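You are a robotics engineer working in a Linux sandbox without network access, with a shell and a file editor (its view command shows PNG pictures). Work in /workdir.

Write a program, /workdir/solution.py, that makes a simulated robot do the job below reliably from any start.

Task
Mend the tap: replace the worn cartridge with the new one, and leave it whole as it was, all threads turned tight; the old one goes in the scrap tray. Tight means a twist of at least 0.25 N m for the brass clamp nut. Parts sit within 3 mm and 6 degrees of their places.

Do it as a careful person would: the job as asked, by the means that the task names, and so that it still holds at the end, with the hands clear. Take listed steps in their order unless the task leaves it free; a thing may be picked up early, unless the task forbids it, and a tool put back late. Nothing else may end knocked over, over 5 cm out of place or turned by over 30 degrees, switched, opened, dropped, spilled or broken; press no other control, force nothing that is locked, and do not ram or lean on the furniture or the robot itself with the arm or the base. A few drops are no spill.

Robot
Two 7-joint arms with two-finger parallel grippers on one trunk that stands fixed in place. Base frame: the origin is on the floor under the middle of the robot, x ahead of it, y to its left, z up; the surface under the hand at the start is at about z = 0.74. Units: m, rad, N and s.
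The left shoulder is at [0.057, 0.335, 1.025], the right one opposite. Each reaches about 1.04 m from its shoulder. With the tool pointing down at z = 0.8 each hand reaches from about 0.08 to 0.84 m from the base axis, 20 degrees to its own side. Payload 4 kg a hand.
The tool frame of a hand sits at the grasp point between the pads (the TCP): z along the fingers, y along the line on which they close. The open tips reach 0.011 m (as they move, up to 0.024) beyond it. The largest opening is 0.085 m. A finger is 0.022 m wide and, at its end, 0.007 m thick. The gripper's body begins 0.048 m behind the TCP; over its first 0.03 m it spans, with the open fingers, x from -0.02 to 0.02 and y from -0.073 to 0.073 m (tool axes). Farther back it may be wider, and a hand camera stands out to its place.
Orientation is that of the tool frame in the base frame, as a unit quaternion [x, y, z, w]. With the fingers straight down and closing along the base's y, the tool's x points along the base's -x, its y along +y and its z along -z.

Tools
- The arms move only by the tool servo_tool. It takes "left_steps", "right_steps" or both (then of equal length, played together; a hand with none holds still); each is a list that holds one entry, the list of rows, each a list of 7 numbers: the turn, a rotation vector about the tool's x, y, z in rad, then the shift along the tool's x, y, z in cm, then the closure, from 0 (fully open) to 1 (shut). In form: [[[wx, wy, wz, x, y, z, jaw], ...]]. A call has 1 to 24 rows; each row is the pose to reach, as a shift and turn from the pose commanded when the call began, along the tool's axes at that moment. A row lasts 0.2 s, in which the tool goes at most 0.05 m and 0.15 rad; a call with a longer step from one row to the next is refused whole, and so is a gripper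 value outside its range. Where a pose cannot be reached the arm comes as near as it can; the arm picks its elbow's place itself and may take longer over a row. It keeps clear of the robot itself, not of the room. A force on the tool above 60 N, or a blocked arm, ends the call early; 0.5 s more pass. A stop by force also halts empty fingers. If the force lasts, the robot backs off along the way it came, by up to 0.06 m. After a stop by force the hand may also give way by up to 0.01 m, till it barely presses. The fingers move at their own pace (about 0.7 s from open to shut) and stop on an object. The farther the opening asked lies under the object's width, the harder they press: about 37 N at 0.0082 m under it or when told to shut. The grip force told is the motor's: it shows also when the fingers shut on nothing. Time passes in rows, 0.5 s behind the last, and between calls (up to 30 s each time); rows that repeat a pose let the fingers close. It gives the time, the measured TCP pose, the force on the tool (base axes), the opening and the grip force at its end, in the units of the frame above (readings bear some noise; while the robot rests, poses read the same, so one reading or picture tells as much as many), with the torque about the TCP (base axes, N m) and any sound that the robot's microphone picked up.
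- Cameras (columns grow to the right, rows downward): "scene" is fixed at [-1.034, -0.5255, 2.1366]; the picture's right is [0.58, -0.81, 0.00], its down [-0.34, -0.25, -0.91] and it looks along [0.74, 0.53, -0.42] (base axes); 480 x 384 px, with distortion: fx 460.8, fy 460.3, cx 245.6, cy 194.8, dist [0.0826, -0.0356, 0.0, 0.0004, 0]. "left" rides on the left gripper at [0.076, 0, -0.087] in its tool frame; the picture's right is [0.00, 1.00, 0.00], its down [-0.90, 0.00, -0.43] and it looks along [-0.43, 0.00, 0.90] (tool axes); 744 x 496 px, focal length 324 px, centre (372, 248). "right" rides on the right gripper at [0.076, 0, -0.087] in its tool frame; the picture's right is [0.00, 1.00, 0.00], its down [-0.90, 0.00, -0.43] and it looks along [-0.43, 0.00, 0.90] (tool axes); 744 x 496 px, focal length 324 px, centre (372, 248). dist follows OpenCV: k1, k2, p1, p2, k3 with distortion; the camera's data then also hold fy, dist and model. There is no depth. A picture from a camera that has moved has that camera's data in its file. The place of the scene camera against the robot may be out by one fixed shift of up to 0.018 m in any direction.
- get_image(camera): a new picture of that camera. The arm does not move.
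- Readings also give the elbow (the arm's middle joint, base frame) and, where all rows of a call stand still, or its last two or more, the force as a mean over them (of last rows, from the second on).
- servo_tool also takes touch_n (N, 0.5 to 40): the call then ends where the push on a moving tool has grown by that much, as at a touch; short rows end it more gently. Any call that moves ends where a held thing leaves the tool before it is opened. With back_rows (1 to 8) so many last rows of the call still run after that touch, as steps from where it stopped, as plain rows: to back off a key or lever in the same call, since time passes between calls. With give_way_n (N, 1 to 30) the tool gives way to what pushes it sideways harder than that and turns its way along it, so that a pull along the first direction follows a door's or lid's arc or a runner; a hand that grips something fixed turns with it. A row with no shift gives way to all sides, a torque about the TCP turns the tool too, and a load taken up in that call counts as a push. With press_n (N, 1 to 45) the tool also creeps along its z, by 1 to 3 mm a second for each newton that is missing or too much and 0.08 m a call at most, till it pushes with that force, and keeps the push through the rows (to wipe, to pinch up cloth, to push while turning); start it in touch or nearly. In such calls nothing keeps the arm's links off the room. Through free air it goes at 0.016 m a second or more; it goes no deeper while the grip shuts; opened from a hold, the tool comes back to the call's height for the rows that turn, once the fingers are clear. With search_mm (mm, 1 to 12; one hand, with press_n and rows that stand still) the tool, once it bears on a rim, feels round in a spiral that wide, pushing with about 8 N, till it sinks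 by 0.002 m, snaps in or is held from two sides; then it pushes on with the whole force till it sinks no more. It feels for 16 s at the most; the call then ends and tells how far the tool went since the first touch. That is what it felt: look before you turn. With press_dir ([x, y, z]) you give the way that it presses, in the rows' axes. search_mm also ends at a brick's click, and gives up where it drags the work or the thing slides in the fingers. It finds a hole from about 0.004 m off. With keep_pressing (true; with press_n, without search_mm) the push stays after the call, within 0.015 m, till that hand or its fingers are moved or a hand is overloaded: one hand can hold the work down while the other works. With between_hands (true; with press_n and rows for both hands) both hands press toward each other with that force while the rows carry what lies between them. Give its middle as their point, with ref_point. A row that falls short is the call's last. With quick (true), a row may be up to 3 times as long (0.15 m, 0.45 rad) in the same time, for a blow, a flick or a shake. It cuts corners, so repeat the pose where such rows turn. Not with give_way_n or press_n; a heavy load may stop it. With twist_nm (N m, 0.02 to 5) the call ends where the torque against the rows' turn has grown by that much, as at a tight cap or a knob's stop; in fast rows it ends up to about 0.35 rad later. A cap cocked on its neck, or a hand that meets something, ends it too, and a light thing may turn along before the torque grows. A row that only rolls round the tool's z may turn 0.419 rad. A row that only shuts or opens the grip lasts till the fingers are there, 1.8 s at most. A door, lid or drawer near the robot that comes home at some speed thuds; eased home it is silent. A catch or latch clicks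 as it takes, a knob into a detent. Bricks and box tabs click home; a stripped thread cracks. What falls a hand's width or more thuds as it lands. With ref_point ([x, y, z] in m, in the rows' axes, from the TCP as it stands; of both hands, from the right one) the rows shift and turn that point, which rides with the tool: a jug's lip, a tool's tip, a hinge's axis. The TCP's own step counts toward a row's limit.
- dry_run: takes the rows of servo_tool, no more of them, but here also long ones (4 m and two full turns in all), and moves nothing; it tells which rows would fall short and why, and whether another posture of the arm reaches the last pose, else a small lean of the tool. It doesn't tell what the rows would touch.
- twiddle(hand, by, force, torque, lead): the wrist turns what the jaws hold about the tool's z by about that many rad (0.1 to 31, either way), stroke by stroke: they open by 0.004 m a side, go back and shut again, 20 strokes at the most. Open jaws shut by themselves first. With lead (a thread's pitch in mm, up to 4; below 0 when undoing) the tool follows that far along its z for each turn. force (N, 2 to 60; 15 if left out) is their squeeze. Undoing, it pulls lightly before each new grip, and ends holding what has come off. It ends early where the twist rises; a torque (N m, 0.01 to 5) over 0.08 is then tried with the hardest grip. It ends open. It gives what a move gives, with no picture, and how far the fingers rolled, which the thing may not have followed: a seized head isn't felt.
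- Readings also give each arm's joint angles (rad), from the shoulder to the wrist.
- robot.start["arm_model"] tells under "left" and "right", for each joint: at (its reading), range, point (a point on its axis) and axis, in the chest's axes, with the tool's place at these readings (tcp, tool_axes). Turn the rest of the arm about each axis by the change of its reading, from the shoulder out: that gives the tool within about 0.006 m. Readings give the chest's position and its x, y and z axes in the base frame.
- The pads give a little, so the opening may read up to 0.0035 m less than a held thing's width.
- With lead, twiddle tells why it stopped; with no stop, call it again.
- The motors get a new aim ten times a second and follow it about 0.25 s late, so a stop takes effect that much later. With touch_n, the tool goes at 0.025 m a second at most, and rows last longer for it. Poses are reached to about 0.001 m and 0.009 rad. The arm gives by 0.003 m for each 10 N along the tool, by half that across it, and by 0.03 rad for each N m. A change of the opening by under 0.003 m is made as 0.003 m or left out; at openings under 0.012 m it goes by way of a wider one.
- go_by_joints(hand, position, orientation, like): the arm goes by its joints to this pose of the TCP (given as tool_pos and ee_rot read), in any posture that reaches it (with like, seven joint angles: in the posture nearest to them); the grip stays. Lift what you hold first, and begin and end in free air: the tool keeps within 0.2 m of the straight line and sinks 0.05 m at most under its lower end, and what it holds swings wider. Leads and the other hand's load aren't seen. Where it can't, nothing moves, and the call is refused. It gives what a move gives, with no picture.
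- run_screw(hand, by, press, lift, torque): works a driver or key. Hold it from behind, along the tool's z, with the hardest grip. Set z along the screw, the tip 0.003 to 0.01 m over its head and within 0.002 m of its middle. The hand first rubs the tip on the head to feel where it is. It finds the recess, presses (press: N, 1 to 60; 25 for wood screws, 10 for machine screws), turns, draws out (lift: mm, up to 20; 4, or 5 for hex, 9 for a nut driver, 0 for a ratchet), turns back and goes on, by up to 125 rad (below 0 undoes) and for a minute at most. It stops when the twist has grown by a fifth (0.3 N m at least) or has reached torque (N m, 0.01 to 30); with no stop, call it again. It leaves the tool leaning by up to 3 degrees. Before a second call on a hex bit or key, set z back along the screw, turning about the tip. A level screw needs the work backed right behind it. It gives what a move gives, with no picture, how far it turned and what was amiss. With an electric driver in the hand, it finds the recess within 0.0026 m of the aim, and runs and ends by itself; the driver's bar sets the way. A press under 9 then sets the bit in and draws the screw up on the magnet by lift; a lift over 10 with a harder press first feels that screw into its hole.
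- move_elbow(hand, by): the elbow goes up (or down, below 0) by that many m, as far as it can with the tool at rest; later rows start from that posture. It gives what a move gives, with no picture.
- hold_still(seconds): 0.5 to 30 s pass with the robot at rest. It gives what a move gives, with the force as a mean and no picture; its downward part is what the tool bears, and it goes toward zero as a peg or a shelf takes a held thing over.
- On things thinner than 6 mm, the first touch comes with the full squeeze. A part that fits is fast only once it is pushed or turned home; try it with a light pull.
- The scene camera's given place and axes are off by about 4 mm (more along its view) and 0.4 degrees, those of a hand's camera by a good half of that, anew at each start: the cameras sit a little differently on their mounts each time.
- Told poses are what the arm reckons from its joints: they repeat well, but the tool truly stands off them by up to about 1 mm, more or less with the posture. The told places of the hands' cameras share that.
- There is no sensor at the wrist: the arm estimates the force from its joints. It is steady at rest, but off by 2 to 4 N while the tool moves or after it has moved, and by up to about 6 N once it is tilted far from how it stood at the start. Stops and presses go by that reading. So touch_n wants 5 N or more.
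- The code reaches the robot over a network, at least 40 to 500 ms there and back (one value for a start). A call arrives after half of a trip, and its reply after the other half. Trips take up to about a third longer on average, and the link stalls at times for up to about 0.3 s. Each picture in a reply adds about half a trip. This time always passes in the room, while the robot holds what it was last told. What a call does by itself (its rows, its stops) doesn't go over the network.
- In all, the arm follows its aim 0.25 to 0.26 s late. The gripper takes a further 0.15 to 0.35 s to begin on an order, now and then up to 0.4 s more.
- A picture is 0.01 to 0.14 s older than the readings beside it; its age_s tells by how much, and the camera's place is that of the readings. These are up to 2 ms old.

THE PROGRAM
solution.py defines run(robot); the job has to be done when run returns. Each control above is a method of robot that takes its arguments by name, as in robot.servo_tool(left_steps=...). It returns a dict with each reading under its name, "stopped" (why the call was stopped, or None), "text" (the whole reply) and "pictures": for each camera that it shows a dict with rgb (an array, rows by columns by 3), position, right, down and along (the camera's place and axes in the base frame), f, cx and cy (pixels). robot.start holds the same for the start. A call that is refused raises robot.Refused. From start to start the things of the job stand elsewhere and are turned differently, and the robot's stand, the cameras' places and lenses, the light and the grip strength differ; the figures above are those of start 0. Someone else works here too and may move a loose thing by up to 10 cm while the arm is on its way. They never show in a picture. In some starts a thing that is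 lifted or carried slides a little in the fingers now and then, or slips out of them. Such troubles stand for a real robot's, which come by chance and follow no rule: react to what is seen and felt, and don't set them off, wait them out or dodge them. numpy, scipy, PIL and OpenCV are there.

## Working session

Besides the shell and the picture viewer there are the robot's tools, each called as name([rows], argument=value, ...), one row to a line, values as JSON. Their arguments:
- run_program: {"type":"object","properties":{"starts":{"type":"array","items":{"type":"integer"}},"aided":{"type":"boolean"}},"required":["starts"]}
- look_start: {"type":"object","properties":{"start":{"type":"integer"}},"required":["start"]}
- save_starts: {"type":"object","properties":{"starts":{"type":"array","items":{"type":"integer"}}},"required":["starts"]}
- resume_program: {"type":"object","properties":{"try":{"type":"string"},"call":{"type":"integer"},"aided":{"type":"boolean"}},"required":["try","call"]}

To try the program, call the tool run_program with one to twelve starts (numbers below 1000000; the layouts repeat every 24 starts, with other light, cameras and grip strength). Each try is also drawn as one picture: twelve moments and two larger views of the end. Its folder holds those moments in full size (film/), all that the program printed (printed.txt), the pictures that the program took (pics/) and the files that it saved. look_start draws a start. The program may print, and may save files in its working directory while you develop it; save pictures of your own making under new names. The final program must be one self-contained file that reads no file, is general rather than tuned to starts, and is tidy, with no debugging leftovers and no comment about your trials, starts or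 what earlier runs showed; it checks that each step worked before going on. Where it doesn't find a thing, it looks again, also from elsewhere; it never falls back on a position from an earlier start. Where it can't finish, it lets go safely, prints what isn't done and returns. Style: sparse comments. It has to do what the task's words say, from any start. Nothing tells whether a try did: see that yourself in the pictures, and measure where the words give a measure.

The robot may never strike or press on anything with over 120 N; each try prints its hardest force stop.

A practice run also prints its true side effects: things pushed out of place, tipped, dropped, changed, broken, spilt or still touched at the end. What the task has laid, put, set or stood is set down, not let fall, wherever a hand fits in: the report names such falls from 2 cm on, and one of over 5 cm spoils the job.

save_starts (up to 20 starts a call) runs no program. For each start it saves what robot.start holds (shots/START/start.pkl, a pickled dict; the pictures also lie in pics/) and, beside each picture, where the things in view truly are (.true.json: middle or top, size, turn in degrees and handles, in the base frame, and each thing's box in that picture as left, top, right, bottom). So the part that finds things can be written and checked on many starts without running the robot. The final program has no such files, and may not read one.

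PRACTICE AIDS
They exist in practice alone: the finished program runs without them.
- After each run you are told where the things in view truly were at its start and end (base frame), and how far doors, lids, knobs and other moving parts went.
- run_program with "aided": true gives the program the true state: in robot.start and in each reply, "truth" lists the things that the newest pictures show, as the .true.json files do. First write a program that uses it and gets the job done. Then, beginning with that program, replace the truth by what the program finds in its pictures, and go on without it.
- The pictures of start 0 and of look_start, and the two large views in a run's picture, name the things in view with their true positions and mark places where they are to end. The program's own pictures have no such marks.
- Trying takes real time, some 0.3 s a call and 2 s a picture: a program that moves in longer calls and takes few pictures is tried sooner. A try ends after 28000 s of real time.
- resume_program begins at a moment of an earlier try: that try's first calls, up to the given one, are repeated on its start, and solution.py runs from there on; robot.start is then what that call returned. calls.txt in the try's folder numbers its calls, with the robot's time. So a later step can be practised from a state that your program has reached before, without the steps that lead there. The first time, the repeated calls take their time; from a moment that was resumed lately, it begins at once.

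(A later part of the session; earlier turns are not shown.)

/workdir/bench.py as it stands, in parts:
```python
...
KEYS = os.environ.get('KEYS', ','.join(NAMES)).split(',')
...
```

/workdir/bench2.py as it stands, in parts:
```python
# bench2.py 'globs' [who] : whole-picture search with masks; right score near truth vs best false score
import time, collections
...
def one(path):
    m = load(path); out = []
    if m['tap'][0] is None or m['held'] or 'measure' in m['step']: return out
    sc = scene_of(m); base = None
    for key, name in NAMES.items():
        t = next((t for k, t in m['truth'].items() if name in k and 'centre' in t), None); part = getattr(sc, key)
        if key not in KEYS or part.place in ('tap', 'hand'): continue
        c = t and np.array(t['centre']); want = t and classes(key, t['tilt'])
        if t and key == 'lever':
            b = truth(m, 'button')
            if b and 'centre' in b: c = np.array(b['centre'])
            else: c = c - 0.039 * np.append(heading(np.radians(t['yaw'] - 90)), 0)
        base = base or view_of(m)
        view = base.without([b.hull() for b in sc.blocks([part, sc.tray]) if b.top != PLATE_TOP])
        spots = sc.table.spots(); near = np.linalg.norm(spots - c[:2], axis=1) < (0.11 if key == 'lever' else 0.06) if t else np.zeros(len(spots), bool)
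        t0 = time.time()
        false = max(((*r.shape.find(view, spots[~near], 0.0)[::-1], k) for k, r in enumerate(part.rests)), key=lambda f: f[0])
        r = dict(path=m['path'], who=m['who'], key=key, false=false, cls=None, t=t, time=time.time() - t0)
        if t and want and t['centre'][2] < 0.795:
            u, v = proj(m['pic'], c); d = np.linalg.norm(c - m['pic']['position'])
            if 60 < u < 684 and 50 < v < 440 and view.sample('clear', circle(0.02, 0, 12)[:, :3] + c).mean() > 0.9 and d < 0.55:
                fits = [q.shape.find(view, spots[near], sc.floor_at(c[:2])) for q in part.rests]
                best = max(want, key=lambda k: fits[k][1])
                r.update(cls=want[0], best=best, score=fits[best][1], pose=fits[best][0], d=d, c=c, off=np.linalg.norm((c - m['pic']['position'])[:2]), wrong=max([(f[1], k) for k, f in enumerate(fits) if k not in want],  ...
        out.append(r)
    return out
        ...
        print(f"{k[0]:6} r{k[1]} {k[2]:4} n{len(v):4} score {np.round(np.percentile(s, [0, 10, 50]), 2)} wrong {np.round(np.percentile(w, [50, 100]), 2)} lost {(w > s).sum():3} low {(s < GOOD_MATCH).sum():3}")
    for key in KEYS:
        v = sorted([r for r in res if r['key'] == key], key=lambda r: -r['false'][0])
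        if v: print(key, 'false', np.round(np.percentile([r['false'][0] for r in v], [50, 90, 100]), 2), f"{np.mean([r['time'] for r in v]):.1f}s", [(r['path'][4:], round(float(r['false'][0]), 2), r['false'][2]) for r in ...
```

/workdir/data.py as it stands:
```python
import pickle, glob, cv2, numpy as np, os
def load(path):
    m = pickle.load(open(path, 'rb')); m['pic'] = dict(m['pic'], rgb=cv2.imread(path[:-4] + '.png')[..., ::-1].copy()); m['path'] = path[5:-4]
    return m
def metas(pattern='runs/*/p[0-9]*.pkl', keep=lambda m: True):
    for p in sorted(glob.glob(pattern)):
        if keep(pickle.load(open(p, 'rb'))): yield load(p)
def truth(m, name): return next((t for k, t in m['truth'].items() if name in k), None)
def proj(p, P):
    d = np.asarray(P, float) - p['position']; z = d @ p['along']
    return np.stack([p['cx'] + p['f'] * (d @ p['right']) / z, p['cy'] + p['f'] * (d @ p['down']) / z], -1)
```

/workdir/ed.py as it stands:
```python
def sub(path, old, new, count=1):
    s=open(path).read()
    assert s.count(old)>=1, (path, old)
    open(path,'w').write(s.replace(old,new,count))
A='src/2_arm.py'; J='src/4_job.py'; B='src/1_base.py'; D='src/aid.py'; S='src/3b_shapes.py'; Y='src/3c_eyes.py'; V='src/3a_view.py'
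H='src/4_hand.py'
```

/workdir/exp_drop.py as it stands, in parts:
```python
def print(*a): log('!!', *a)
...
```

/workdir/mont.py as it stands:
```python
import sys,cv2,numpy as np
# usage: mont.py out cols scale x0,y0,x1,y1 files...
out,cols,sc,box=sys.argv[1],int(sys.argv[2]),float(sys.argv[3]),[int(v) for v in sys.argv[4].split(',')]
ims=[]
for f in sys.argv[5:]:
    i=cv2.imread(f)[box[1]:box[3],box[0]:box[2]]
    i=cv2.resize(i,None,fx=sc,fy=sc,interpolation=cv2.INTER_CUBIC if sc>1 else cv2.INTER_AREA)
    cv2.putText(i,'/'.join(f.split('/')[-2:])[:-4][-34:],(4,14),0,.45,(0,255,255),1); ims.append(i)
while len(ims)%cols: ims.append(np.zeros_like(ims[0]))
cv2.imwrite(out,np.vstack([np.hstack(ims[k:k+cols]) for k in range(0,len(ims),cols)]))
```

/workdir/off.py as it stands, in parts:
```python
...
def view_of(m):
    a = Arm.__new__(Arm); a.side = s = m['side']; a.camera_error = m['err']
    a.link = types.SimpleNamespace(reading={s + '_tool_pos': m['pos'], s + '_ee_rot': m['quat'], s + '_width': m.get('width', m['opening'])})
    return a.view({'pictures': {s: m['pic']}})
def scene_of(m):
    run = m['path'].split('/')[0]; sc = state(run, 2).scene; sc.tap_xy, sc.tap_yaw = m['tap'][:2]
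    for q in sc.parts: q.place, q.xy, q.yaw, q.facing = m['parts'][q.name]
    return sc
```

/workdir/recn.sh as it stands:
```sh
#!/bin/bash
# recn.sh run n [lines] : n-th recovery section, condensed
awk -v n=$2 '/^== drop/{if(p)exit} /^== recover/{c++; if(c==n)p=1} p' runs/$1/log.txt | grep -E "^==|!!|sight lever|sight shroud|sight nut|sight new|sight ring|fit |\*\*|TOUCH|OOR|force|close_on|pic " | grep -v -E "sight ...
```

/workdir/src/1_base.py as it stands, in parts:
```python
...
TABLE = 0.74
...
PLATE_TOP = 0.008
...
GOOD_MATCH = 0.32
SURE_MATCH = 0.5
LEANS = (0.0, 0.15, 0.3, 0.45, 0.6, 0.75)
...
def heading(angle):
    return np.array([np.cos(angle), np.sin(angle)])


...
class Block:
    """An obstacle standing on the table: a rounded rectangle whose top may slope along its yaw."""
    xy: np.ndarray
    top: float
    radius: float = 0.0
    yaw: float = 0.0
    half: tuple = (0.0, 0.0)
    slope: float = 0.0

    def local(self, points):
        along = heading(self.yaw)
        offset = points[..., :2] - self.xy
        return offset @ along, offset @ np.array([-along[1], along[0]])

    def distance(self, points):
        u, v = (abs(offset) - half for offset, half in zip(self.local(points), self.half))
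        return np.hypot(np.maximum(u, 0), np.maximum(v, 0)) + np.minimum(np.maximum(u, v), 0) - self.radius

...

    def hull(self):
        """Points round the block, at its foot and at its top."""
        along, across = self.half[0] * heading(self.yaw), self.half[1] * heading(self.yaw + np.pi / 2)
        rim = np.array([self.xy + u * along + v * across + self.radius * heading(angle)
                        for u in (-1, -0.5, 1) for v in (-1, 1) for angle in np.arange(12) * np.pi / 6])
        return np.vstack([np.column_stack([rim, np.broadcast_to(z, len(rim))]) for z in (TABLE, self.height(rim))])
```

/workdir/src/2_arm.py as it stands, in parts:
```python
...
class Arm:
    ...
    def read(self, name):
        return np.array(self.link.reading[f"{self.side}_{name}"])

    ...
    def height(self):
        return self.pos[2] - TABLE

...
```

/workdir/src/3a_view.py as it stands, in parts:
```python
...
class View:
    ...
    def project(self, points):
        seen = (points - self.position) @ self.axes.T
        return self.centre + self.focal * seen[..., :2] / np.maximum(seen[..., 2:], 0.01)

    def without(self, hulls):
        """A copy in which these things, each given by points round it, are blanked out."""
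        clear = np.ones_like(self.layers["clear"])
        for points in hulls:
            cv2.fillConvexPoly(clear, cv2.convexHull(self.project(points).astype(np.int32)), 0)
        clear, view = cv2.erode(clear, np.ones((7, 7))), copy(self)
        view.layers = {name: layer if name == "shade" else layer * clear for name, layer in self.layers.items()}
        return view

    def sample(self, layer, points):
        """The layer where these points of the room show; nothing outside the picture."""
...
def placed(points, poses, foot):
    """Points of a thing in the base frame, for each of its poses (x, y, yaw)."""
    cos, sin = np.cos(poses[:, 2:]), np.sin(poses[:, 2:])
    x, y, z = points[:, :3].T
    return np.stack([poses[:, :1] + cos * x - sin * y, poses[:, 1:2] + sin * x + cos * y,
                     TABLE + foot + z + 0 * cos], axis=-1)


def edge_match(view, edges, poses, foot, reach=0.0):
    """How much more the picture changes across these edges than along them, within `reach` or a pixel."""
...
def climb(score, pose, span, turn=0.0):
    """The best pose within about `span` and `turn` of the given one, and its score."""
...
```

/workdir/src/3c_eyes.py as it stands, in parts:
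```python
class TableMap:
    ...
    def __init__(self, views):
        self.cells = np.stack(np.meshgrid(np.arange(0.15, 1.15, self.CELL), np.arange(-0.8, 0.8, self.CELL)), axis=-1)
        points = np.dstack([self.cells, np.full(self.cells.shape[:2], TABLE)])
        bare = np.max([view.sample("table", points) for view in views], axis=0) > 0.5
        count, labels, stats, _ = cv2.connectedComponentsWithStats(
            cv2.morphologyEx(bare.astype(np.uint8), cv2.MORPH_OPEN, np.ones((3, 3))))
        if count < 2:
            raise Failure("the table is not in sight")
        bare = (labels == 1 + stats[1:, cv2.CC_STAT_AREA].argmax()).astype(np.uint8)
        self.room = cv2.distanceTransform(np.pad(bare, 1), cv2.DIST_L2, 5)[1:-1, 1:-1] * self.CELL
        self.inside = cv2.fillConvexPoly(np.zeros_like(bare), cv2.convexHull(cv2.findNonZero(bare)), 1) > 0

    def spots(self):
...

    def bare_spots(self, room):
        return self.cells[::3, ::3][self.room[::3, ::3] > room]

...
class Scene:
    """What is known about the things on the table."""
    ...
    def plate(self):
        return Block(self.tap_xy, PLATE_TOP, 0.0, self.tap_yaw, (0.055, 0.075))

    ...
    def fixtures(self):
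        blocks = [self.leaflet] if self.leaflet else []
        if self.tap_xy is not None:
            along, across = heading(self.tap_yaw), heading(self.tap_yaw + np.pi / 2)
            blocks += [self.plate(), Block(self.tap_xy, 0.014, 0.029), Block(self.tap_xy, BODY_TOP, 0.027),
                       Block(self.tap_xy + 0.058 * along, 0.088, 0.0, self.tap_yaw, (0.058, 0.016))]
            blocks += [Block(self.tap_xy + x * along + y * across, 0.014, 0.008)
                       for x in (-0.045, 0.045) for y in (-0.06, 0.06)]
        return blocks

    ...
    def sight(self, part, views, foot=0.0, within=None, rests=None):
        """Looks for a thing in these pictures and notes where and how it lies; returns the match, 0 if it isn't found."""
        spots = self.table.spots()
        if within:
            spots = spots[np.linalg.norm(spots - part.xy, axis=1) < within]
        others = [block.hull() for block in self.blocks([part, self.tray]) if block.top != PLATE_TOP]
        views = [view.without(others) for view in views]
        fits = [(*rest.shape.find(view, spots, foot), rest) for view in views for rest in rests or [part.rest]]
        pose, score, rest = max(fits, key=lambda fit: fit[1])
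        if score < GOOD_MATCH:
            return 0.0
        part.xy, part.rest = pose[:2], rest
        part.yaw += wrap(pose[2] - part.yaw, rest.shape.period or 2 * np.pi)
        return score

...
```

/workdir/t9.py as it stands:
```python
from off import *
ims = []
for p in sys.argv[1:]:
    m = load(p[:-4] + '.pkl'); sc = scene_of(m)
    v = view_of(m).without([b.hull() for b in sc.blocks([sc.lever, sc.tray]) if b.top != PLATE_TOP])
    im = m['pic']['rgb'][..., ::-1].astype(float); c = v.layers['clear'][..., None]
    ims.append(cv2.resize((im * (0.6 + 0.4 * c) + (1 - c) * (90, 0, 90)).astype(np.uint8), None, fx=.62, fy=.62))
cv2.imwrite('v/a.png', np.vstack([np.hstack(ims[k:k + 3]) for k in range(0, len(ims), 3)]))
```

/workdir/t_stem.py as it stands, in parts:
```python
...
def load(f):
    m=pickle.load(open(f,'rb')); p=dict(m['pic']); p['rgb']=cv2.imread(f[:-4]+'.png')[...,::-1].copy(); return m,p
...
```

run_program(starts=[3,7,13,16], aided=true)

```text
start 3: the program ran to its end; ended at 892 s after 487 calls; force stops 0; side effects: tp scrap tipped; tp shroud is still touched; tp scrap is still touched; picture: runs/048_start3/film.png
truly, at the start (base frame, m): new cartridge middle [0.608, 0.054, 0.777], turned -75.0 degrees; chrome shroud middle [0.695, 0.15, 0.87], turned -90.0 degrees; tap lever middle [0.656, 0.15, 0.908], turned -90.0 degrees; hot and cold button middle [0.695, 0.15, 0.92], turned -90.0 degrees; scrap tray top [0.494, 0.024, 0.744], turned 114.0 degrees; scrap tray middle [0.494, 0.024, 0.754], turned 114.0 degrees
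truly, at the end (base frame, m): new cartridge middle [0.608, 0.054, 0.777], turned -75.0 degrees; red thrust ring middle [0.452, 0.305, 0.742], turned -94.0 degrees; chrome shroud middle [0.326, -0.144, 0.809], turned 142.0 degrees; worn cartridge middle [0.323, -0.203, 0.771], turned -93.0 degrees; scrap tray middle [0.349, -0.173, 0.792], turned 110.0 degrees
nut t180>0 66c ; lever t134>0 34c ; shrou t128>163 208c  the way of the shroud

start 7: the program ran to its end; ended at 3683 s after 1859 calls; force stops 0; side effects: none; picture: runs/048_start7/film.png
truly, at the start (base frame, m): new cartridge middle [0.6, 0.126, 0.777], turned -129.0 degrees; chrome shroud middle [0.695, 0.25, 0.87], turned -90.0 degrees; tap lever middle [0.656, 0.25, 0.908], turned -90.0 degrees; hot and cold button middle [0.695, 0.25, 0.92], turned -90.0 degrees; scrap tray top [0.812, 0.022, 0.744], turned -56.0 degrees
truly, at the end (base frame, m): new cartridge middle [0.57, 0.052, 0.777], turned 132.0 degrees; red thrust ring middle [0.453, 0.25, 0.742], turned -87.0 degrees; brass clamp nut middle [0.594, 0.264, 0.754], turned -171.0 degrees; chrome shroud middle [0.499, 0.148, 0.76], turned 140.0 degrees; tap lever middle [0.614, 0.219, 0.771], turned 87.0 degrees; hot and cold button middle [0.6, 0.181, 0.762], turned 87.0 degrees; worn cartridge middle [0.813, 0.024, 0.781], turned -105.0 degrees; scrap tray top [0.812, 0.022, 0.744], turned -56.0 degrees; scrap tray middle [0.812, 0.022, 0.754], turned -56.0 degrees; tap leaflet middle [0.895, 0.433, 0.873], turned -88.0 degrees
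lever t180>0 79c ; shrou t90>0 34c ; nut t0>0 280c  nut is not to be seen; shrou t0>0 36c ; lever t176>0 59c ; lever t90>90 1160c thing beside the lever

start 13: the program ran to its end; ended at 1362 s after 803 calls; force stops 0; side effects: none; picture: runs/048_start13/film.png
truly, at the start (base frame, m): new cartridge middle [0.461, -0.069, 0.777], turned 91.0 degrees; chrome shroud middle [0.555, -0.1, 0.87], turned 90.0 degrees; tap lever middle [0.594, -0.1, 0.908], turned 90.0 degrees; hot and cold button middle [0.555, -0.1, 0.92], turned 90.0 degrees; scrap tray top [0.511, 0.11, 0.744], turned -49.0 degrees; tap leaflet middle [0.325, -0.278, 0.873], turned 90.0 degrees; scrap tray middle [0.511, 0.11, 0.754], turned -49.0 degrees
truly, at the end (base frame, m): new cartridge middle [0.461, -0.069, 0.777], turned 91.0 degrees; red thrust ring middle [0.617, -0.369, 0.742], turned 86.0 degrees; brass clamp nut middle [0.51, -0.357, 0.754], turned -160.0 degrees; chrome shroud middle [0.394, 0.001, 0.76], turned 163.0 degrees; tap lever middle [0.532, -0.256, 0.758], turned -79.0 degrees; hot and cold button middle [0.57, -0.249, 0.77], turned -79.0 degrees; worn cartridge middle [0.511, 0.11, 0.781], turned 109.0 degrees; scrap tray top [0.511, 0.11, 0.744], turned -49.0 degrees; tap leaflet middle [0.325, -0.278, 0.873], turned 90.0 degrees; scrap tray middle [0.511, 0.11, 0.754], turned -49.0 degrees
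nut t166>0 81c ; lever t0>0 18c ; lever t0>0 19c ; shrou t90>0 371c ; shrou t31>0 86c ; lever t0>0 26c

start 16: the program ran to its end; ended at 2772 s after 1436 calls; force stops 0; side effects: tp shroud on the floor; tp nut was dropped, not set down; tp lever was dropped, not set down; picture: runs/048_start16/film.png
truly, at the start (base frame, m): new cartridge middle [0.513, -0.051, 0.777], turned 92.0 degrees; chrome shroud middle [0.645, 0.1, 0.87], turned -90.0 degrees; tap lever middle [0.606, 0.1, 0.908], turned -90.0 degrees; hot and cold button middle [0.645, 0.1, 0.92], turned -90.0 degrees; scrap tray top [0.552, -0.263, 0.744], turned -67.0 degrees; scrap tray middle [0.552, -0.263, 0.754], turned -67.0 degrees
truly, at the end (base frame, m): new cartridge middle [0.513, -0.051, 0.777], turned 92.0 degrees; red thrust ring middle [0.379, 0.1, 0.742], turned -126.0 degrees; brass clamp nut middle [0.457, 0.192, 0.754], turned 155.0 degrees; tap lever middle [0.592, 0.273, 0.758], turned -97.0 degrees; hot and cold button middle [0.631, 0.268, 0.77], turned -97.0 degrees; worn cartridge middle [0.552, -0.261, 0.781], turned -119.0 degrees; scrap tray top [0.552, -0.263, 0.744], turned -67.0 degrees; scrap tray middle [0.552, -0.263, 0.754], turned -67.0 degrees
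nut t180>0 67c ; lever t3>0 18c ; shrou t160>0 50c ; lever t134>0 33c ; lever t90>0 53c ; shrou t148>180 1008c  mm, not on the shroud
```

```bash
cd /workdir && for s in 3 7 13 16; do grep -E "^== (recover|result)" runs/048_start$s/log.txt | paste - - | cut -c11-120; done; ./recn.sh 048_start3 3 200 | grep -v pic | awk '!/^sight/ || !s[$2 $3 $4 $5]++' | cut -c1-125 | head -60
```

```text
 nut |ass clam 568 251 z740 y-118 t180	== result nut t180>0 66c 
 lever |tap leve 719 352 z730 y81 t134	== result lever t134>0 34c 
 shroud |chrome s 491 69 z740 y20 t128	== result shrou t128>163 208c  the way of the shroud
 lever |tap leve 363 363 z740 y-171 t180	== result lever t180>0 79c 
 shroud |chrome s 629 -6 z731 y-40 t90	== result shrou t90>0 34c 
 nut |ass clam 594 269 z740 y-174 t0	== result nut t0>0 280c  nut is not to be seen
 shroud |chrome s 499 265 z740 y173 t0	== result shrou t0>0 36c 
 lever |tap leve 671 317 z739 y-125 t176	== result lever t176>0 59c 
 lever |tap leve 615 218 z735 y88 t90	== result lever t90>90 1160c thing beside the lever
 nut |ass clam 479 -317 z740 y-10 t166	== result nut t166>0 81c 
 lever |tap leve 590 -293 z740 y8 t0	== result lever t0>0 18c 
 lever |tap leve 602 -198 z740 y-112 t0	== result lever t0>0 19c 
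 shroud |chrome s 742 53 z731 y-82 t90	== result shrou t90>0 371c 
 shroud |chrome s 578 -234 z736 y168 t31	== result shrou t31>0 86c 
 lever |tap leve 538 -285 z740 y3 t0	== result lever t0>0 26c 
 nut |ass clam 489 84 z740 y149 t180	== result nut t180>0 67c 
 lever |tap leve 482 217 z740 y-22 t3	== result lever t3>0 18c 
 shroud |chrome s 473 83 z737 y134 t160	== result shrou t160>0 50c 
 lever |tap leve 631 -170 z730 y-150 t134	== result lever t134>0 33c 
 lever |tap leve 439 141 z727 y-20 t90	== result lever t90>0 53c 
 shroud |chrome s 1210 -33 z127 y-146 t148	== result shrou t148>180 1008c  mm, not on the shroud
== recover shroud |chrome s 491 69 z740 y20 t128
sight shroud 0.41356644 r2 y12 s0.41 [495.  88.] JUMP |chrome s 491 69 z740 y20 t128
sight shroud 0.366461 r2 y0 s0.37 [491.  77.]  |chrome s 491 69 z740 y20 t128
sight shroud 0.5218882 r2 y23 s0.52 [486.  79.]  |chrome s 491 69 z740 y20 t128
sight shroud 0.41139585 r2 y104 s0.41 [493.  79.]  |chrome s 491 69 z740 y20 t128
sight shroud 0.39356807 r2 y103 s0.39 [494.  77.]  |chrome s 491 69 z740 y20 t128
sight shroud 0.5136154 r2 y20 s0.51 [493.  82.]  |chrome s 491 69 z740 y20 t128
** changed |chrome s 491 69 z740 y20 t128 -> |chrome s 497 64 z736 y31 t108
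** changed |orn cart 492 19 z744 y-116 t0 -> |orn cart 494 14 z744 y-119 t0
** changed |chrome s 497 64 z736 y31 t108 -> |chrome s 491 66 z737 y53 t99
** changed |scrap tr 494 24 z740 y114 t0 -> |scrap tr 494 29 z740 y118 t0
606 ick/close_on/set_opening l 497.0 84.7 778.1 f-2.497 w41.0 g1 j-0.2,1.1,2.3  
608 ick/close_on/set_opening l 496.9 84.3 777.1 f-2.494 w66.7 g0 j-0.2,1.1,2.3  
!! retry: the fingers closed to 41 mm, not on the shroud
sight shroud 0.5591746 r2 y58 s0.56 [491.  72.]  |chrome s 491 66 z737 y53 t98
sight shroud 0.5787464 r2 y57 s0.58 [491.  70.]  |chrome s 491 66 z737 y53 t98
** changed |chrome s 491 66 z737 y53 t98 -> |chrome s 503 50 z739 y133 t90
** changed |orn cart 496 16 z744 y-117 t0 -> |orn cart 507 1 z744 y-114 t0
** changed |scrap tr 494 29 z740 y118 t0 -> |scrap tr 505 17 z740 y122 t0
631 ick/close_on/set_opening l 494.3 76.0 776.9 f1.008 w39.8 g0 j-1.0,1.3,-0.5  
634 ick/close_on/set_opening l 494.3 75.9 777.0 f1.006 w67.5 g0 j-1.0,1.3,-0.5  
!! retry: the fingers closed to 40 mm, not on the shroud
** changed |chrome s 503 50 z739 y133 t90 -> |chrome s 507 50 z739 y129 t90
** changed |chrome s 507 50 z739 y129 t90 -> |chrome s 509 44 z738 y129 t119
** changed |orn cart 509 1 z744 y-116 t0 -> |orn cart 508 -4 z744 y-115 t0
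sight shroud 0.4972127 r2 y33 s0.50 [504.  63.] JUMP |chrome s 509 44 z738 y129 t119
sight shroud 0.47932687 r2 y31 s0.48 [505.  63.]  |chrome s 509 44 z738 y129 t119
sight shroud 0.37396556 r2 y-54 s0.37 [516.  65.]  |chrome s 509 44 z738 y129 t119
sight shroud 0.0 r2 y-54 s0.31 |chrome s 509 44 z738 y129 t119
sight shroud 0.4007501 r2 y33 s0.40 [495.  62.] JUMP |chrome s 509 44 z738 y129 t119
sight shroud 0.45921996 r2 y33 s0.46 [517.  65.] JUMP |chrome s 509 44 z738 y129 t119
sight shroud 0.44214395 r2 y119 s0.44 [507.  65.]  |chrome s 509 44 z738 y129 t119
sight shroud 0.48149347 r2 y34 s0.48 [506.  63.]  |chrome s 509 44 z738 y129 t119
sight shroud 0.47957245 r2 y31 s0.48 [505.  63.]  |chrome s 509 44 z738 y129 t119
sight shroud 0.3761513 r2 y-54 s0.38 [516.  65.]  |chrome s 509 44 z738 y129 t119
sight shroud 0.40236446 r2 y32 s0.40 [496.  63.] JUMP |chrome s 509 44 z738 y129 t119
sight shroud 0.46656907 r2 y32 s0.47 [517.  65.] JUMP |chrome s 509 44 z738 y129 t119
sight shroud 0.42398006 r2 y27 s0.42 [512.  75.]  |chrome s 509 44 z738 y129 t119
sight shroud 0.48478043 r2 y31 s0.48 [507.  64.]  |chrome s 509 44 z738 y129 t119
sight shroud 0.47677168 r2 y-58 s0.48 [507.  63.]  |chrome s 509 44 z738 y129 t119
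sight shroud 0.4261543 r2 y-58 s0.43 [509.  77.] JUMP |chrome s 509 44 z738 y129 t119
sight shroud 0.34626463 r2 y-53 s0.35 [517.  41.] JUMP |chrome s 509 44 z738 y129 t119
sight shroud 0.39591855 r2 y-59 s0.40 [498.  61.] JUMP |chrome s 509 44 z738 y129 t119
sight shroud 0.4575815 r2 y-148 s0.46 [517.  65.] JUMP |chrome s 509 44 z738 y129 t119
sight shroud 0.0 r2 y-148 s0.28 |chrome s 509 44 z738 y129 t119
sight shroud 0.42036942 r2 y-149 s0.42 [499.  63.] JUMP |chrome s 509 44 z738 y129 t119
sight shroud 0.49508083 r2 y-148 s0.50 [505.  63.]  |chrome s 509 44 z738 y129 t119
sight shroud 0.48496872 r2 y-149 s0.48 [505.  63.]  |chrome s 509 44 z738 y129 t119
sight shroud 0.38670748 r2 y124 s0.39 [513.  63.]  |chrome s 509 44 z738 y129 t119
sight shroud 0.0 r2 y124 s0.31 |chrome s 509 44 z738 y129 t119
sight shroud 0.40684003 r2 y-147 s0.41 [496.  63.] JUMP |chrome s 509 44 z738 y129 t119
sight shroud 0.4617884 r2 y-148 s0.46 [517.  65.] JUMP |chrome s 509 44 z738 y129 t119
sight shroud 0.46002844 r2 y128 s0.46 [515.  66.]  |chrome s 509 44 z738 y129 t119
sight shroud 0.48391518 r2 y123 s0.48 [507.  63.]  |chrome s 509 44 z738 y129 t119
sight shroud 0.4708743 r2 y-148 s0.47 [505.  63.]  |chrome s 509 44 z738 y129 t119
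sight shroud 0.37521031 r2 y-65 s0.38 [515.  61.]  |chrome s 509 44 z738 y129 t119
sight shroud 0.0 r2 y-65 s0.23 |chrome s 509 44 z738 y129 t119
sight shroud 0.40462092 r2 y-150 s0.40 [497.  63.] JUMP |chrome s 509 44 z738 y129 t119
sight shroud 0.4576985 r2 y-148 s0.46 [517.  65.] JUMP |chrome s 509 44 z738 y129 t119
sight shroud 0.41737005 r2 y-178 s0.42 [750. 725.] JUMP |chrome s 509 44 z738 y129 t119
```

```bash
cd /workdir && ./recn.sh 048_start13 4 400 | awk '/^pic/{p=$2; next} {print p, $0}' | awk '!/sight/ || !s[substr($4,1,4) $5 $6]++' | cut -c1-120 | head -24; ./recn.sh 048_start7 3 14 | cut -c1-100;  ./recn.sh 048_start7 6 100 | awk '/^pic/{p=$2; next} {print p, $0}' | awk '!/sight/ || !s[substr($4,1,4) $5 $6]++' | cut -c1-120 | head -16
```

```text
 == recover shroud |chrome s 742 53 z731 y-82 t90
p47 sight shroud 0.0  s0.25 |chrome s 742 53 z731 y-82 t90
p48 sight shroud 0.0  s0.24 |chrome s 742 53 z731 y-82 t90
p49 sight shroud 0.37421507 r2 y14 s0.37 [741.  58.] JUMP |chrome s 742 53 z731 y-82 t90
p50 sight shroud 0.3824277 r2 y10 s0.38 [747.  49.]  |chrome s 742 53 z731 y-82 t90
p51 sight shroud 0.4753763 r2 y12 s0.48 [741.  58.]  |chrome s 742 53 z731 y-82 t90
p52 sight shroud 0.45154747 r2 y1 s0.45 [746.  53.]  |chrome s 742 53 z731 y-82 t90
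p53 sight shroud 0.5212296 r2 y7 s0.52 [743.  47.]  |chrome s 742 53 z731 y-82 t90
p54 sight shroud 0.42856744 r2 y8 s0.43 [742.  51.]  |chrome s 742 53 z731 y-82 t90
p55 sight shroud 0.44385082 r2 y8 s0.44 [742.  51.]  |chrome s 742 53 z731 y-82 t90
p56 sight shroud 0.38897303 r2 y9 s0.39 [741.  59.]  |chrome s 742 53 z731 y-82 t90
p57 sight shroud 0.36132008 r2 y-81 s0.36 [743.  44.] JUMP |chrome s 742 53 z731 y-82 t90
p58 sight shroud 0.46741432 r2 y-168 s0.47 [739.  56.] JUMP |chrome s 742 53 z731 y-82 t90
p59 sight shroud 0.4446296 r2 y-179 s0.44 [746.  53.]  |chrome s 742 53 z731 y-82 t90
p60 sight shroud 0.48438692 r2 y101 s0.48 [744.  52.]  |chrome s 742 53 z731 y-82 t90
p61 sight shroud 0.4330061 r2 y-172 s0.43 [742.  51.]  |chrome s 742 53 z731 y-82 t90
p62 sight shroud 0.44427422 r2 y-172 s0.44 [742.  51.]  |chrome s 742 53 z731 y-82 t90
p63 sight shroud 0.39720243 r2 y-170 s0.40 [741.  56.]  |chrome s 742 53 z731 y-82 t90
p64 sight shroud 0.33688587 r2 y-172 s0.34 [743.  45.]  |chrome s 742 53 z731 y-82 t90
p65 sight shroud 0.47672862 r2 y-168 s0.48 [739.  56.]  |chrome s 742 53 z731 y-82 t90
p66 sight shroud 0.46355233 r2 y-175 s0.46 [746.  52.]  |chrome s 742 53 z731 y-82 t90
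p67 sight shroud 0.36753735 r2 y176 s0.37 [ 575. -665.] JUMP |chrome s 742 53 z731 y-82 t90
p68 sight shroud 0.0 r2 y176 s0.26 |chrome s 742 53 z731 y-82 t90
p70 sight shroud 0.43333513 r2 y-179 s0.43 [ 529. -695.] JUMP |chrome s 742 53 z731 y-82 t90
== recover nut |ass clam 594 269 z740 y-174 t0
pic p50 look_from_above 
sight nut 0.0  s0.29 |ass clam 594 269 z740 y-174 t0
pic p51 look_from_above 
sight nut 0.0  s0.29 |ass clam 594 269 z740 y-174 t0
pic p52 look_from_above 
sight nut 0.0  s0.13 |ass clam 594 269 z740 y-174 t0
pic p53 look_from_above 
pic p54 lookouts 
sight nut 0.0  s0.25 |ass clam 594 269 z740 y-174 t0
pic p55 lookouts 
sight nut 0.0  s0.21 |ass clam 594 269 z740 y-174 t0
pic p56 lookouts 
pic p57 lookouts 
 == recover lever |tap leve 615 218 z735 y88 t90
p213 sight lever 0.34821996 r1 y82 s0.35 [616. 178.] JUMP |d cold b 602 181 z751 y87 t90
p214 sight lever 0.39275768 r1 y87 s0.39 [618. 181.]  |d cold b 602 181 z751 y87 t90
p215 sight lever 0.36308384 r1 y89 s0.36 [617. 182.]  |d cold b 602 181 z751 y87 t90
p216 sight lever 0.35147798 r1 y-16 s0.35 [616. 174.]  |d cold b 602 181 z751 y87 t90
p217 sight lever 0.3286835 r1 y77 s0.33 [617. 175.]  |d cold b 602 181 z751 y87 t90
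p218 sight lever 0.37041488 r1 y98 s0.37 [620. 173.]  |d cold b 602 181 z751 y87 t90
p219 sight lever 0.3491591 r1 y85 s0.35 [616. 182.]  |d cold b 602 181 z751 y87 t90
p220 sight lever 0.38279247 r1 y89 s0.38 [618. 178.]  |d cold b 602 181 z751 y87 t90
p221 sight lever 0.37683016 r1 y87 s0.38 [618. 181.]  |d cold b 602 181 z751 y87 t90
p222 sight lever 0.0 r1 y87 s0.30 |d cold b 602 181 z751 y87 t90
p223 sight lever 0.3456455 r1 y-17 s0.35 [615. 173.]  |d cold b 602 181 z751 y87 t90
p224 sight lever 0.0 r1 y-17 s0.31 |d cold b 602 181 z751 y87 t90
p225 sight lever 0.33420599 r2 y11 s0.33 [623. 173.]  |d cold b 602 181 z751 y87 t90
p226 sight lever 0.0 r2 y11 s0.32 |d cold b 602 181 z751 y87 t90
p228 sight lever 0.34687898 r1 y-12 s0.35 [616. 176.]  |d cold b 602 181 z751 y87 t90
```

```bash
cd /workdir && python mont.py v/a.png 3 0.62 0,0,744,496 runs/048_start13/p5[1345].png runs/048_start7/p5[025].png runs/048_start7/p21[36].png; grep -c . runs/048_start13/log.txt; ./recn.sh 048_start13 4 400 | grep -v -E "^pic|^sight" | cut -c1-120 | head
```

```text
1177
== recover shroud |chrome s 742 53 z731 y-82 t90
1103 ick/close_on/set_opening r 736.3 51.7 773.3 f0.153 w54.1 g45 j0.5,0.1,-1.1  
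** slid chrome shroud [-0.   0.4  9.1] 90 -91 -> [ 0.2 -0.4  8.8] 47 -107
** slid chrome shroud [ 0.2 -0.4  8.8] 47 -107 -> [ 0.9 -0.   8.2] 0 -114
** changed |chrome s 343 123 z744 y-156 t0 -> |chrome s 345 121 z740 y-156 t0
fit shroud [344.8 121.3] -630.0 s0.72 |chrome s 345 121 z740 y-156 t0
1130 ick/close_on/set_opening r 344.9 120.7 771.7 f1.006 w52.9 g45 j0.3,0.8,-0.2  
1139 park/set_down/lower_to r 402.8 27.6 771.9 f0.806 w52.9 g45 j0.2,0.7,-0.2 TOUCH |chrome s 403 27 z740 y-167 t0
== result shrou t90>0 371c 
```

View /workdir/v/a.png

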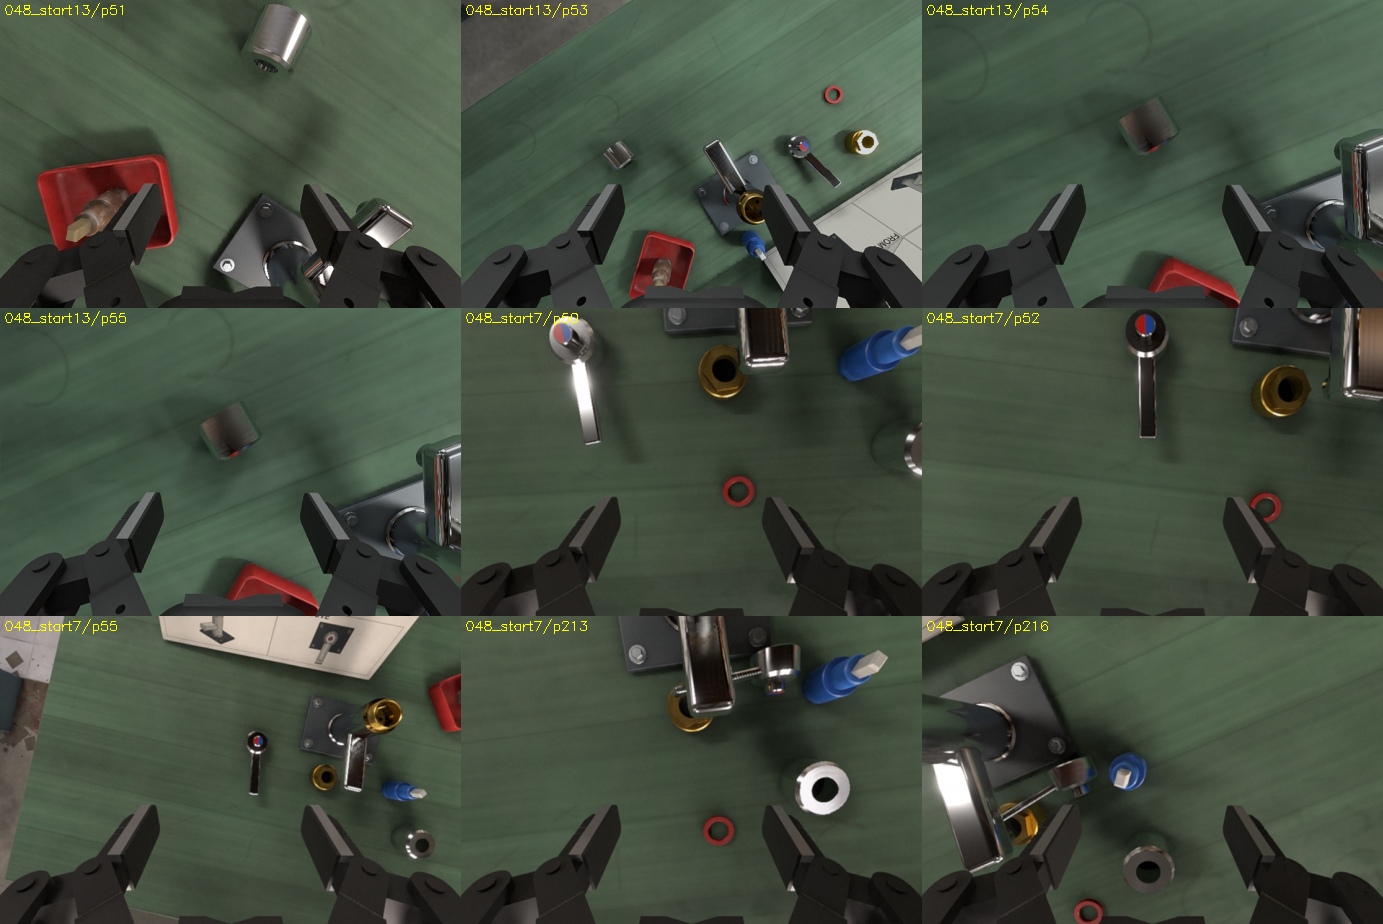

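```bash
cd /workdir && python - <<'E'
from ed import *
sub(B,"    slope: float = 0.0\n","    slope: float = 0.0\n    bottom: float = 0.0\n")
sub(B,"for z in (TABLE, self.height(rim))])","for z in (TABLE + self.bottom, self.height(rim))])")
sub(Y,"0.088, 0.0, self.tap_yaw, (0.058, 0.016))]","0.088, 0.0, self.tap_yaw, (0.058, 0.016), bottom=0.06)]")
sub(Y,'''        self.inside = cv2.fillConvexPoly(np.zeros_like(bare), cv2.convexHull(cv2.findNonZero(bare)), 1) > 0
''','''        hull = cv2.fillConvexPoly(np.zeros_like(bare), cv2.convexHull(cv2.findNonZero(bare)), 1)
        self.inside = cv2.erode(hull, np.ones((9, 9))) > 0
''')
s=open('off.py').read()
s=s.replace("    for q in sc.parts: q.place, q.xy","    if run < '049': sc.table.inside = cv2.erode(sc.table.inside.astype(np.uint8), np.ones((9, 9))) > 0\n    for q in sc.parts: q.place, q.xy")
open('off.py','w').write(s)
s=open('bench2.py').read()
s=s.replace("    sc = scene_of(m); base = None\n","""    sc = scene_of(m); base = None
    if any(q.place == 'lost' for q in sc.parts): return out
""")
s=s.replace("r = dict(path=","r = dict(plate=false[1] is not None and sc.plate().distance(false[1][:2]) < 0.02, path=")
s=s.replace("""    for key in KEYS:
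        v = sorted([r for r in res if r['key'] == key]""","""    for key, plate in [(k, p) for k in KEYS for p in (0, 1)]:
        v = sorted([r for r in res if r['key'] == key and r['plate'] == plate]""").replace("print(key, 'false',","print(key, plate, len(v), 'false',")
open('bench2.py','w').write(s)
E
python t9.py runs/048_start7/p5[025].png runs/048_start7/p21[36].png runs/048_start13/p54.png; time KEYS=lever,shroud EVERY=5 timeout 560 python bench2.py '047*,048_start[37],048_start13' look_from_above,lookouts
```

```text
lever  r0 far  n  17 score [0.   0.   0.54] wrong [0.47 0.54] lost   3 low   3
lever  r0 near n  10 score [0.61 0.62 0.66] wrong [0.47 0.51] lost   0 low   0
lever  r0 over n   2 score [0.   0.07 0.35] wrong [0.41 0.42] lost   1 low   1
lever  r1 near n   3 score [0.42 0.42 0.43] wrong [0.33 0.44] lost   1 low   0
lever  r3 far  n   1 score [0.47 0.47 0.47] wrong [0.41 0.41] lost   0 low   0
lever  r3 near n   2 score [0.35 0.37 0.43] wrong [0.37 0.38] lost   1 low   0
lever  r3 over n   4 score [0.45 0.46 0.5 ] wrong [0.38 0.41] lost   0 low   0
lever  r5 far  n   1 score [0.48 0.48 0.48] wrong [0.39 0.39] lost   0 low   0
shroud r0 far  n  10 score [0.45 0.5  0.55] wrong [0.45 0.57] lost   2 low   0
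shroud r0 near n  17 score [0.57 0.58 0.63] wrong [0.38 0.41] lost   0 low   0
shroud r0 over n   2 score [0.6  0.6  0.61] wrong [0.45 0.46] lost   0 low   0
shroud r2 far  n   3 score [0.48 0.48 0.49] wrong [0.28 0.3 ] lost   0 low   0
shroud r2 near n  13 score [0.35 0.36 0.45] wrong [0.28 0.29] lost   0 low   0
shroud r2 over n   7 score [0.33 0.35 0.43] wrong [0.2  0.26] lost   0 low   0
lever 0 86 false [0.25 0.39 0.45] 1.2s [('start3/p66', 0.45, 1), ('start3/p81', 0.44, 1), ('start6/p62', 0.43, 2), ('start3/p91', 0.43, 2), ('start3/p123', 0.41, 5)]
lever 1 43 false [0.21 0.33 0.37] 1.1s [('start1/p48', 0.37, 2), ('start13/p192', 0.37, 2), ('start14/p35', 0.36, 2), ('start14/p19', 0.34, 2), ('start1/p16', 0.34, 1)]
shroud 0 75 false [0.25 0.4  0.43] 0.4s [('start7/p126', 0.43, 2), ('start7/p170', 0.42, 2), ('start7/p106', 0.42, 2), ('start7/p90', 0.42, 2), ('start3/p91', 0.42, 2)]
shroud 1 54 false [0.24 0.3  0.35] 0.5s [('start14/p35', 0.35, 2), ('start14/p19', 0.34, 2), ('start14/p63', 0.33, 2), ('start1/p48', 0.33, 2), ('start13/p178', 0.31, 2)]
real	2m25.297s
user	4m32.722s
sys	0m8.799s
```

View /workdir/v/a.png

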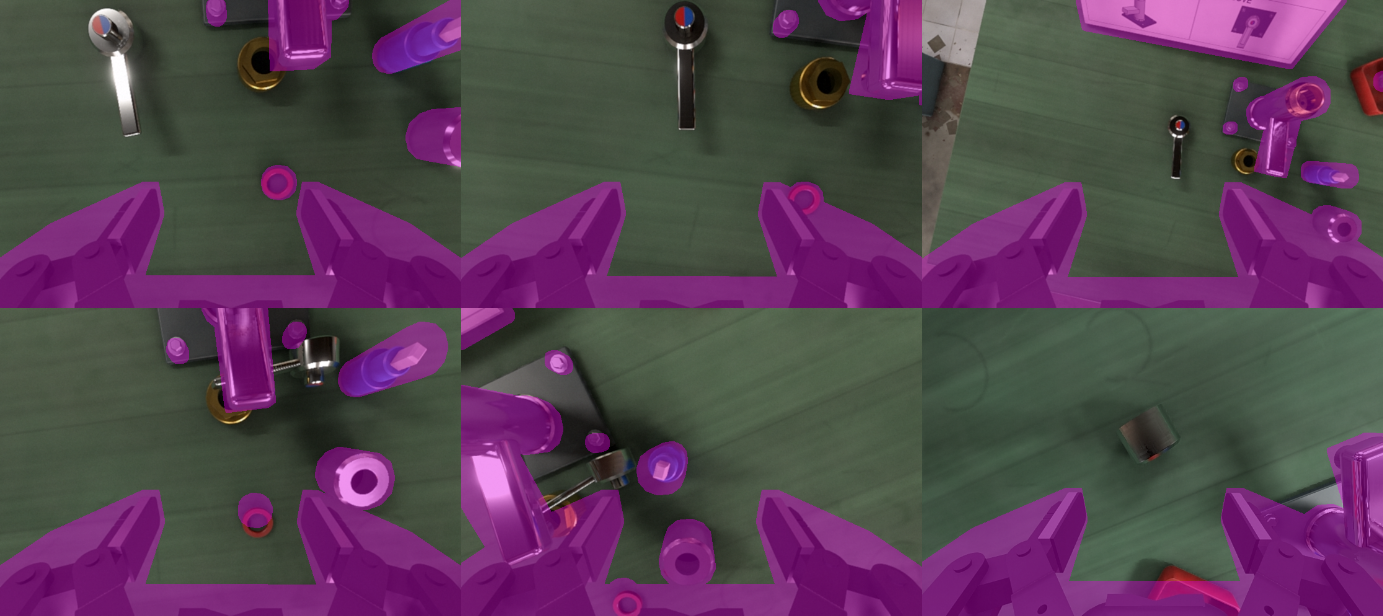

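```bash
cd /workdir && python show2.py false lever 0 v/a.png; python show2.py false shroud 0 v/b.png; python - <<'E'
import pickle,cv2,numpy as np
a=cv2.imread('v/a.png')[:540]; b=cv2.imread('v/b.png')[:540]; cv2.imwrite('v/a.png',np.vstack([a,b]))
print([(r['path'],round(float(r['d']),2), r['t']['tilt']) for r in pickle.load(open('/tmp/bench.pkl','rb')) if r['key']=='lever' and r['cls']==0 and r['score']<.4])
E
```

```text
[('048_start13/p215', 0.2, 0), ('048_start13/p220', 0.38, 0), ('048_start13/p243', 0.51, 0), ('048_start3/p96', 0.48, 0)]
```

View /workdir/v/a.png

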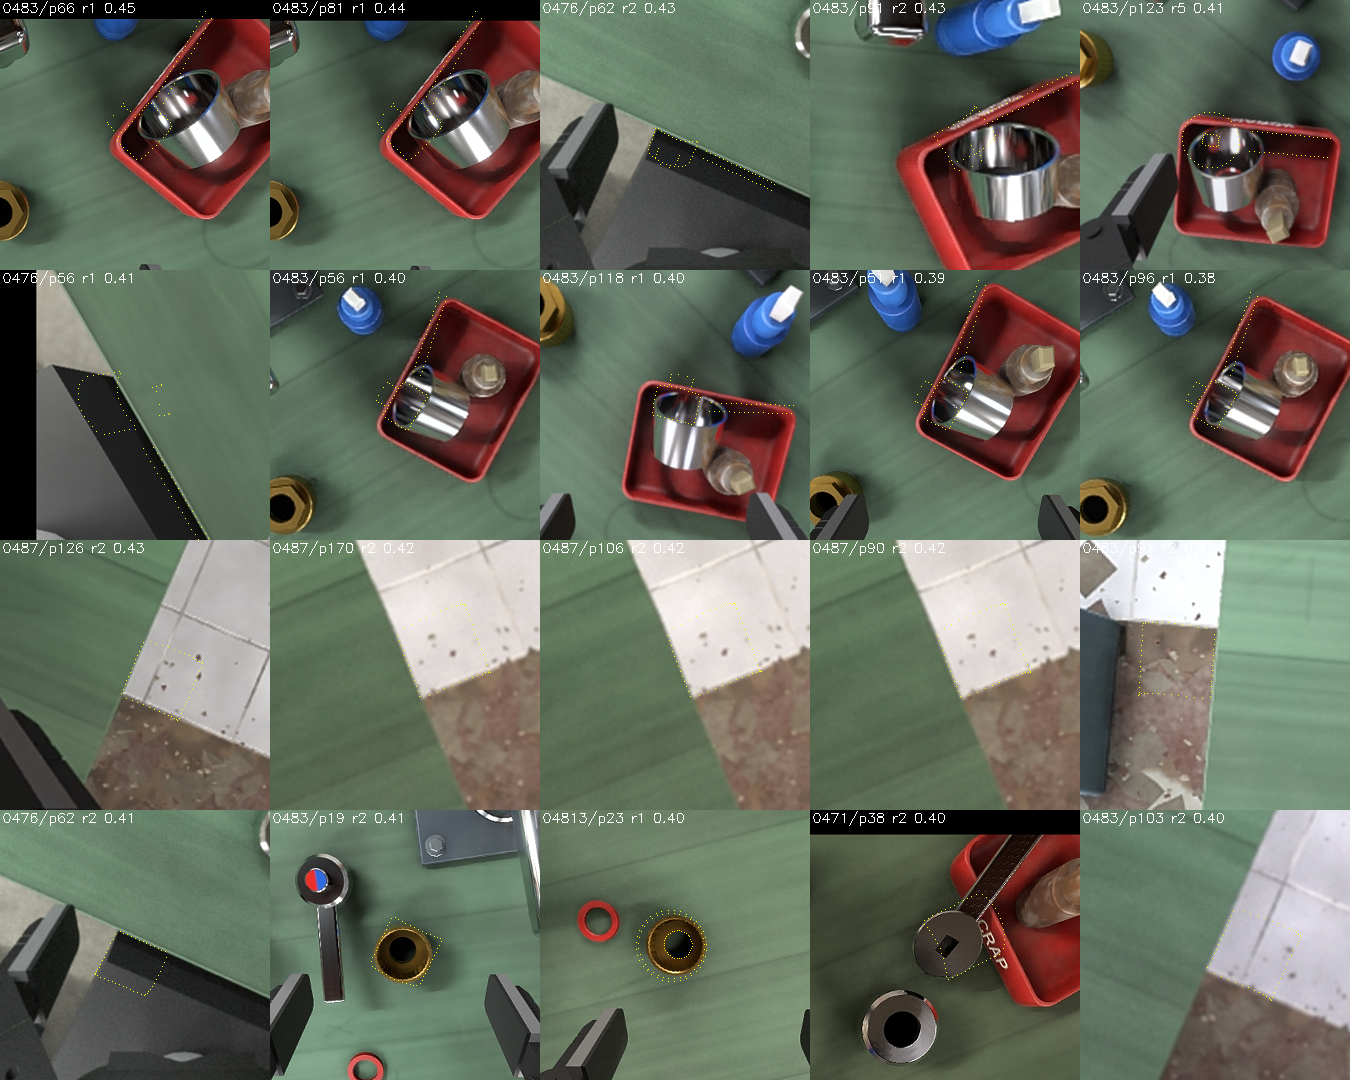

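```bash
cd /workdir && python - <<'E'
from ed import *
sub(V,'''    def without(self, hulls):
        """A copy in which these things, each given by points round it, are blanked out."""
        clear = np.ones_like(self.layers["clear"])
        for points in hulls:
            cv2.fillConvexPoly(clear, cv2.convexHull(self.project(points).astype(np.int32)), 0)
        clear, view = cv2.erode(clear, np.ones((7, 7))), copy(self)
''','''    def silhouette(self, points):
        outline = cv2.convexHull(self.project(points).astype(np.int32))
        return cv2.fillConvexPoly(np.zeros_like(self.layers["clear"]), outline, 1)

    def without(self, hulls, within=None):
        """A copy in which these things, each given by points round it, and all outside `within` are blanked out."""
        clear = np.ones_like(self.layers["clear"]) if within is None else self.silhouette(within)
        for points in hulls:
            clear -= clear * self.silhouette(points)
        clear, view = cv2.erode(clear, np.ones((7, 7))), copy(self)
''')
sub(Y,'''        hull = cv2.fillConvexPoly(np.zeros_like(bare), cv2.convexHull(cv2.findNonZero(bare)), 1)
        self.inside = cv2.erode(hull, np.ones((9, 9))) > 0
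''','''        self.inside = cv2.fillConvexPoly(np.zeros_like(bare), cv2.convexHull(cv2.findNonZero(bare)), 1) > 0
''')
sub(Y,'''    def bare_spots(''','''    def hull(self):
        spots = self.cells[::2, ::2][self.inside[::2, ::2]]
        return np.column_stack([spots, np.full(len(spots), TABLE)])

    def bare_spots(''')
sub(Y,"views = [view.without(others) for view in views]","views = [view.without(others, None if foot > PLATE_TOP else self.table.hull()) for view in views]")
sub(B,"SURE_MATCH = 0.5","SURE_MATCH = 0.42")
sub('off.py',"    if run < '049': sc.table.inside = cv2.erode(sc.table.inside.astype(np.uint8), np.ones((9, 9))) > 0\n","")
sub('bench2.py',"if b.top != PLATE_TOP])","if b.top != PLATE_TOP], sc.table.hull())")
sub('t9.py',"if b.top != PLATE_TOP])","if b.top != PLATE_TOP], sc.table.hull())")
E
python t9.py runs/048_start13/p2{15,20,43}.png runs/048_start3/p96.png runs/048_start7/p126.png runs/047_start6/p62.png; python - <<'E'
from off import *
for p in ['048_start13/p215','048_start13/p220','048_start3/p96']:
    m=load(f'runs/{p}.pkl'); v=view_of(m); b=truth(m,'button'); t=truth(m,'tap lever'); sh=Scene().lever.rest.shape
    c=np.array(b['centre']) if b else np.array(t['centre'])-0.039*np.append(heading(np.radians(t['yaw']-90)),0)
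    pose,s=climb(lambda P: edge_match(v,sh.edges,P,0.0),np.array([*c[:2],np.radians(t['yaw']-90)]),.006,.1)
    print(p,s,[(l,round(float(v.sample(l,placed(q,pose[None],0.)).mean()),2)) for l,q in sh.patches], m['pic']['rgb'][tuple(v.project(placed(sh.patches[2][1],pose[None],0.))[0,0][::-1].astype(int))], m['pic']['rgb'][tuple(v.project(placed(sh.patches[3][1],pose[None],0.))[0,0][::-1].astype(int))])
E
```

```text
048_start13/p215 0.33455956 [('button', 0.0), ('metal', 0.7), ('blue', 0.0), ('red', 0.0)] [68 83 65] [82 93 76]
048_start13/p220 0.35327378 [('button', 0.0), ('metal', 0.67), ('blue', 0.0), ('red', 0.0)] [72 89 68] [107 109 100]
048_start3/p96 0.46725518 [('button', 0.28), ('metal', 0.88), ('blue', 0.27), ('red', 0.39)] [153 184 255] [255 158 159]
```

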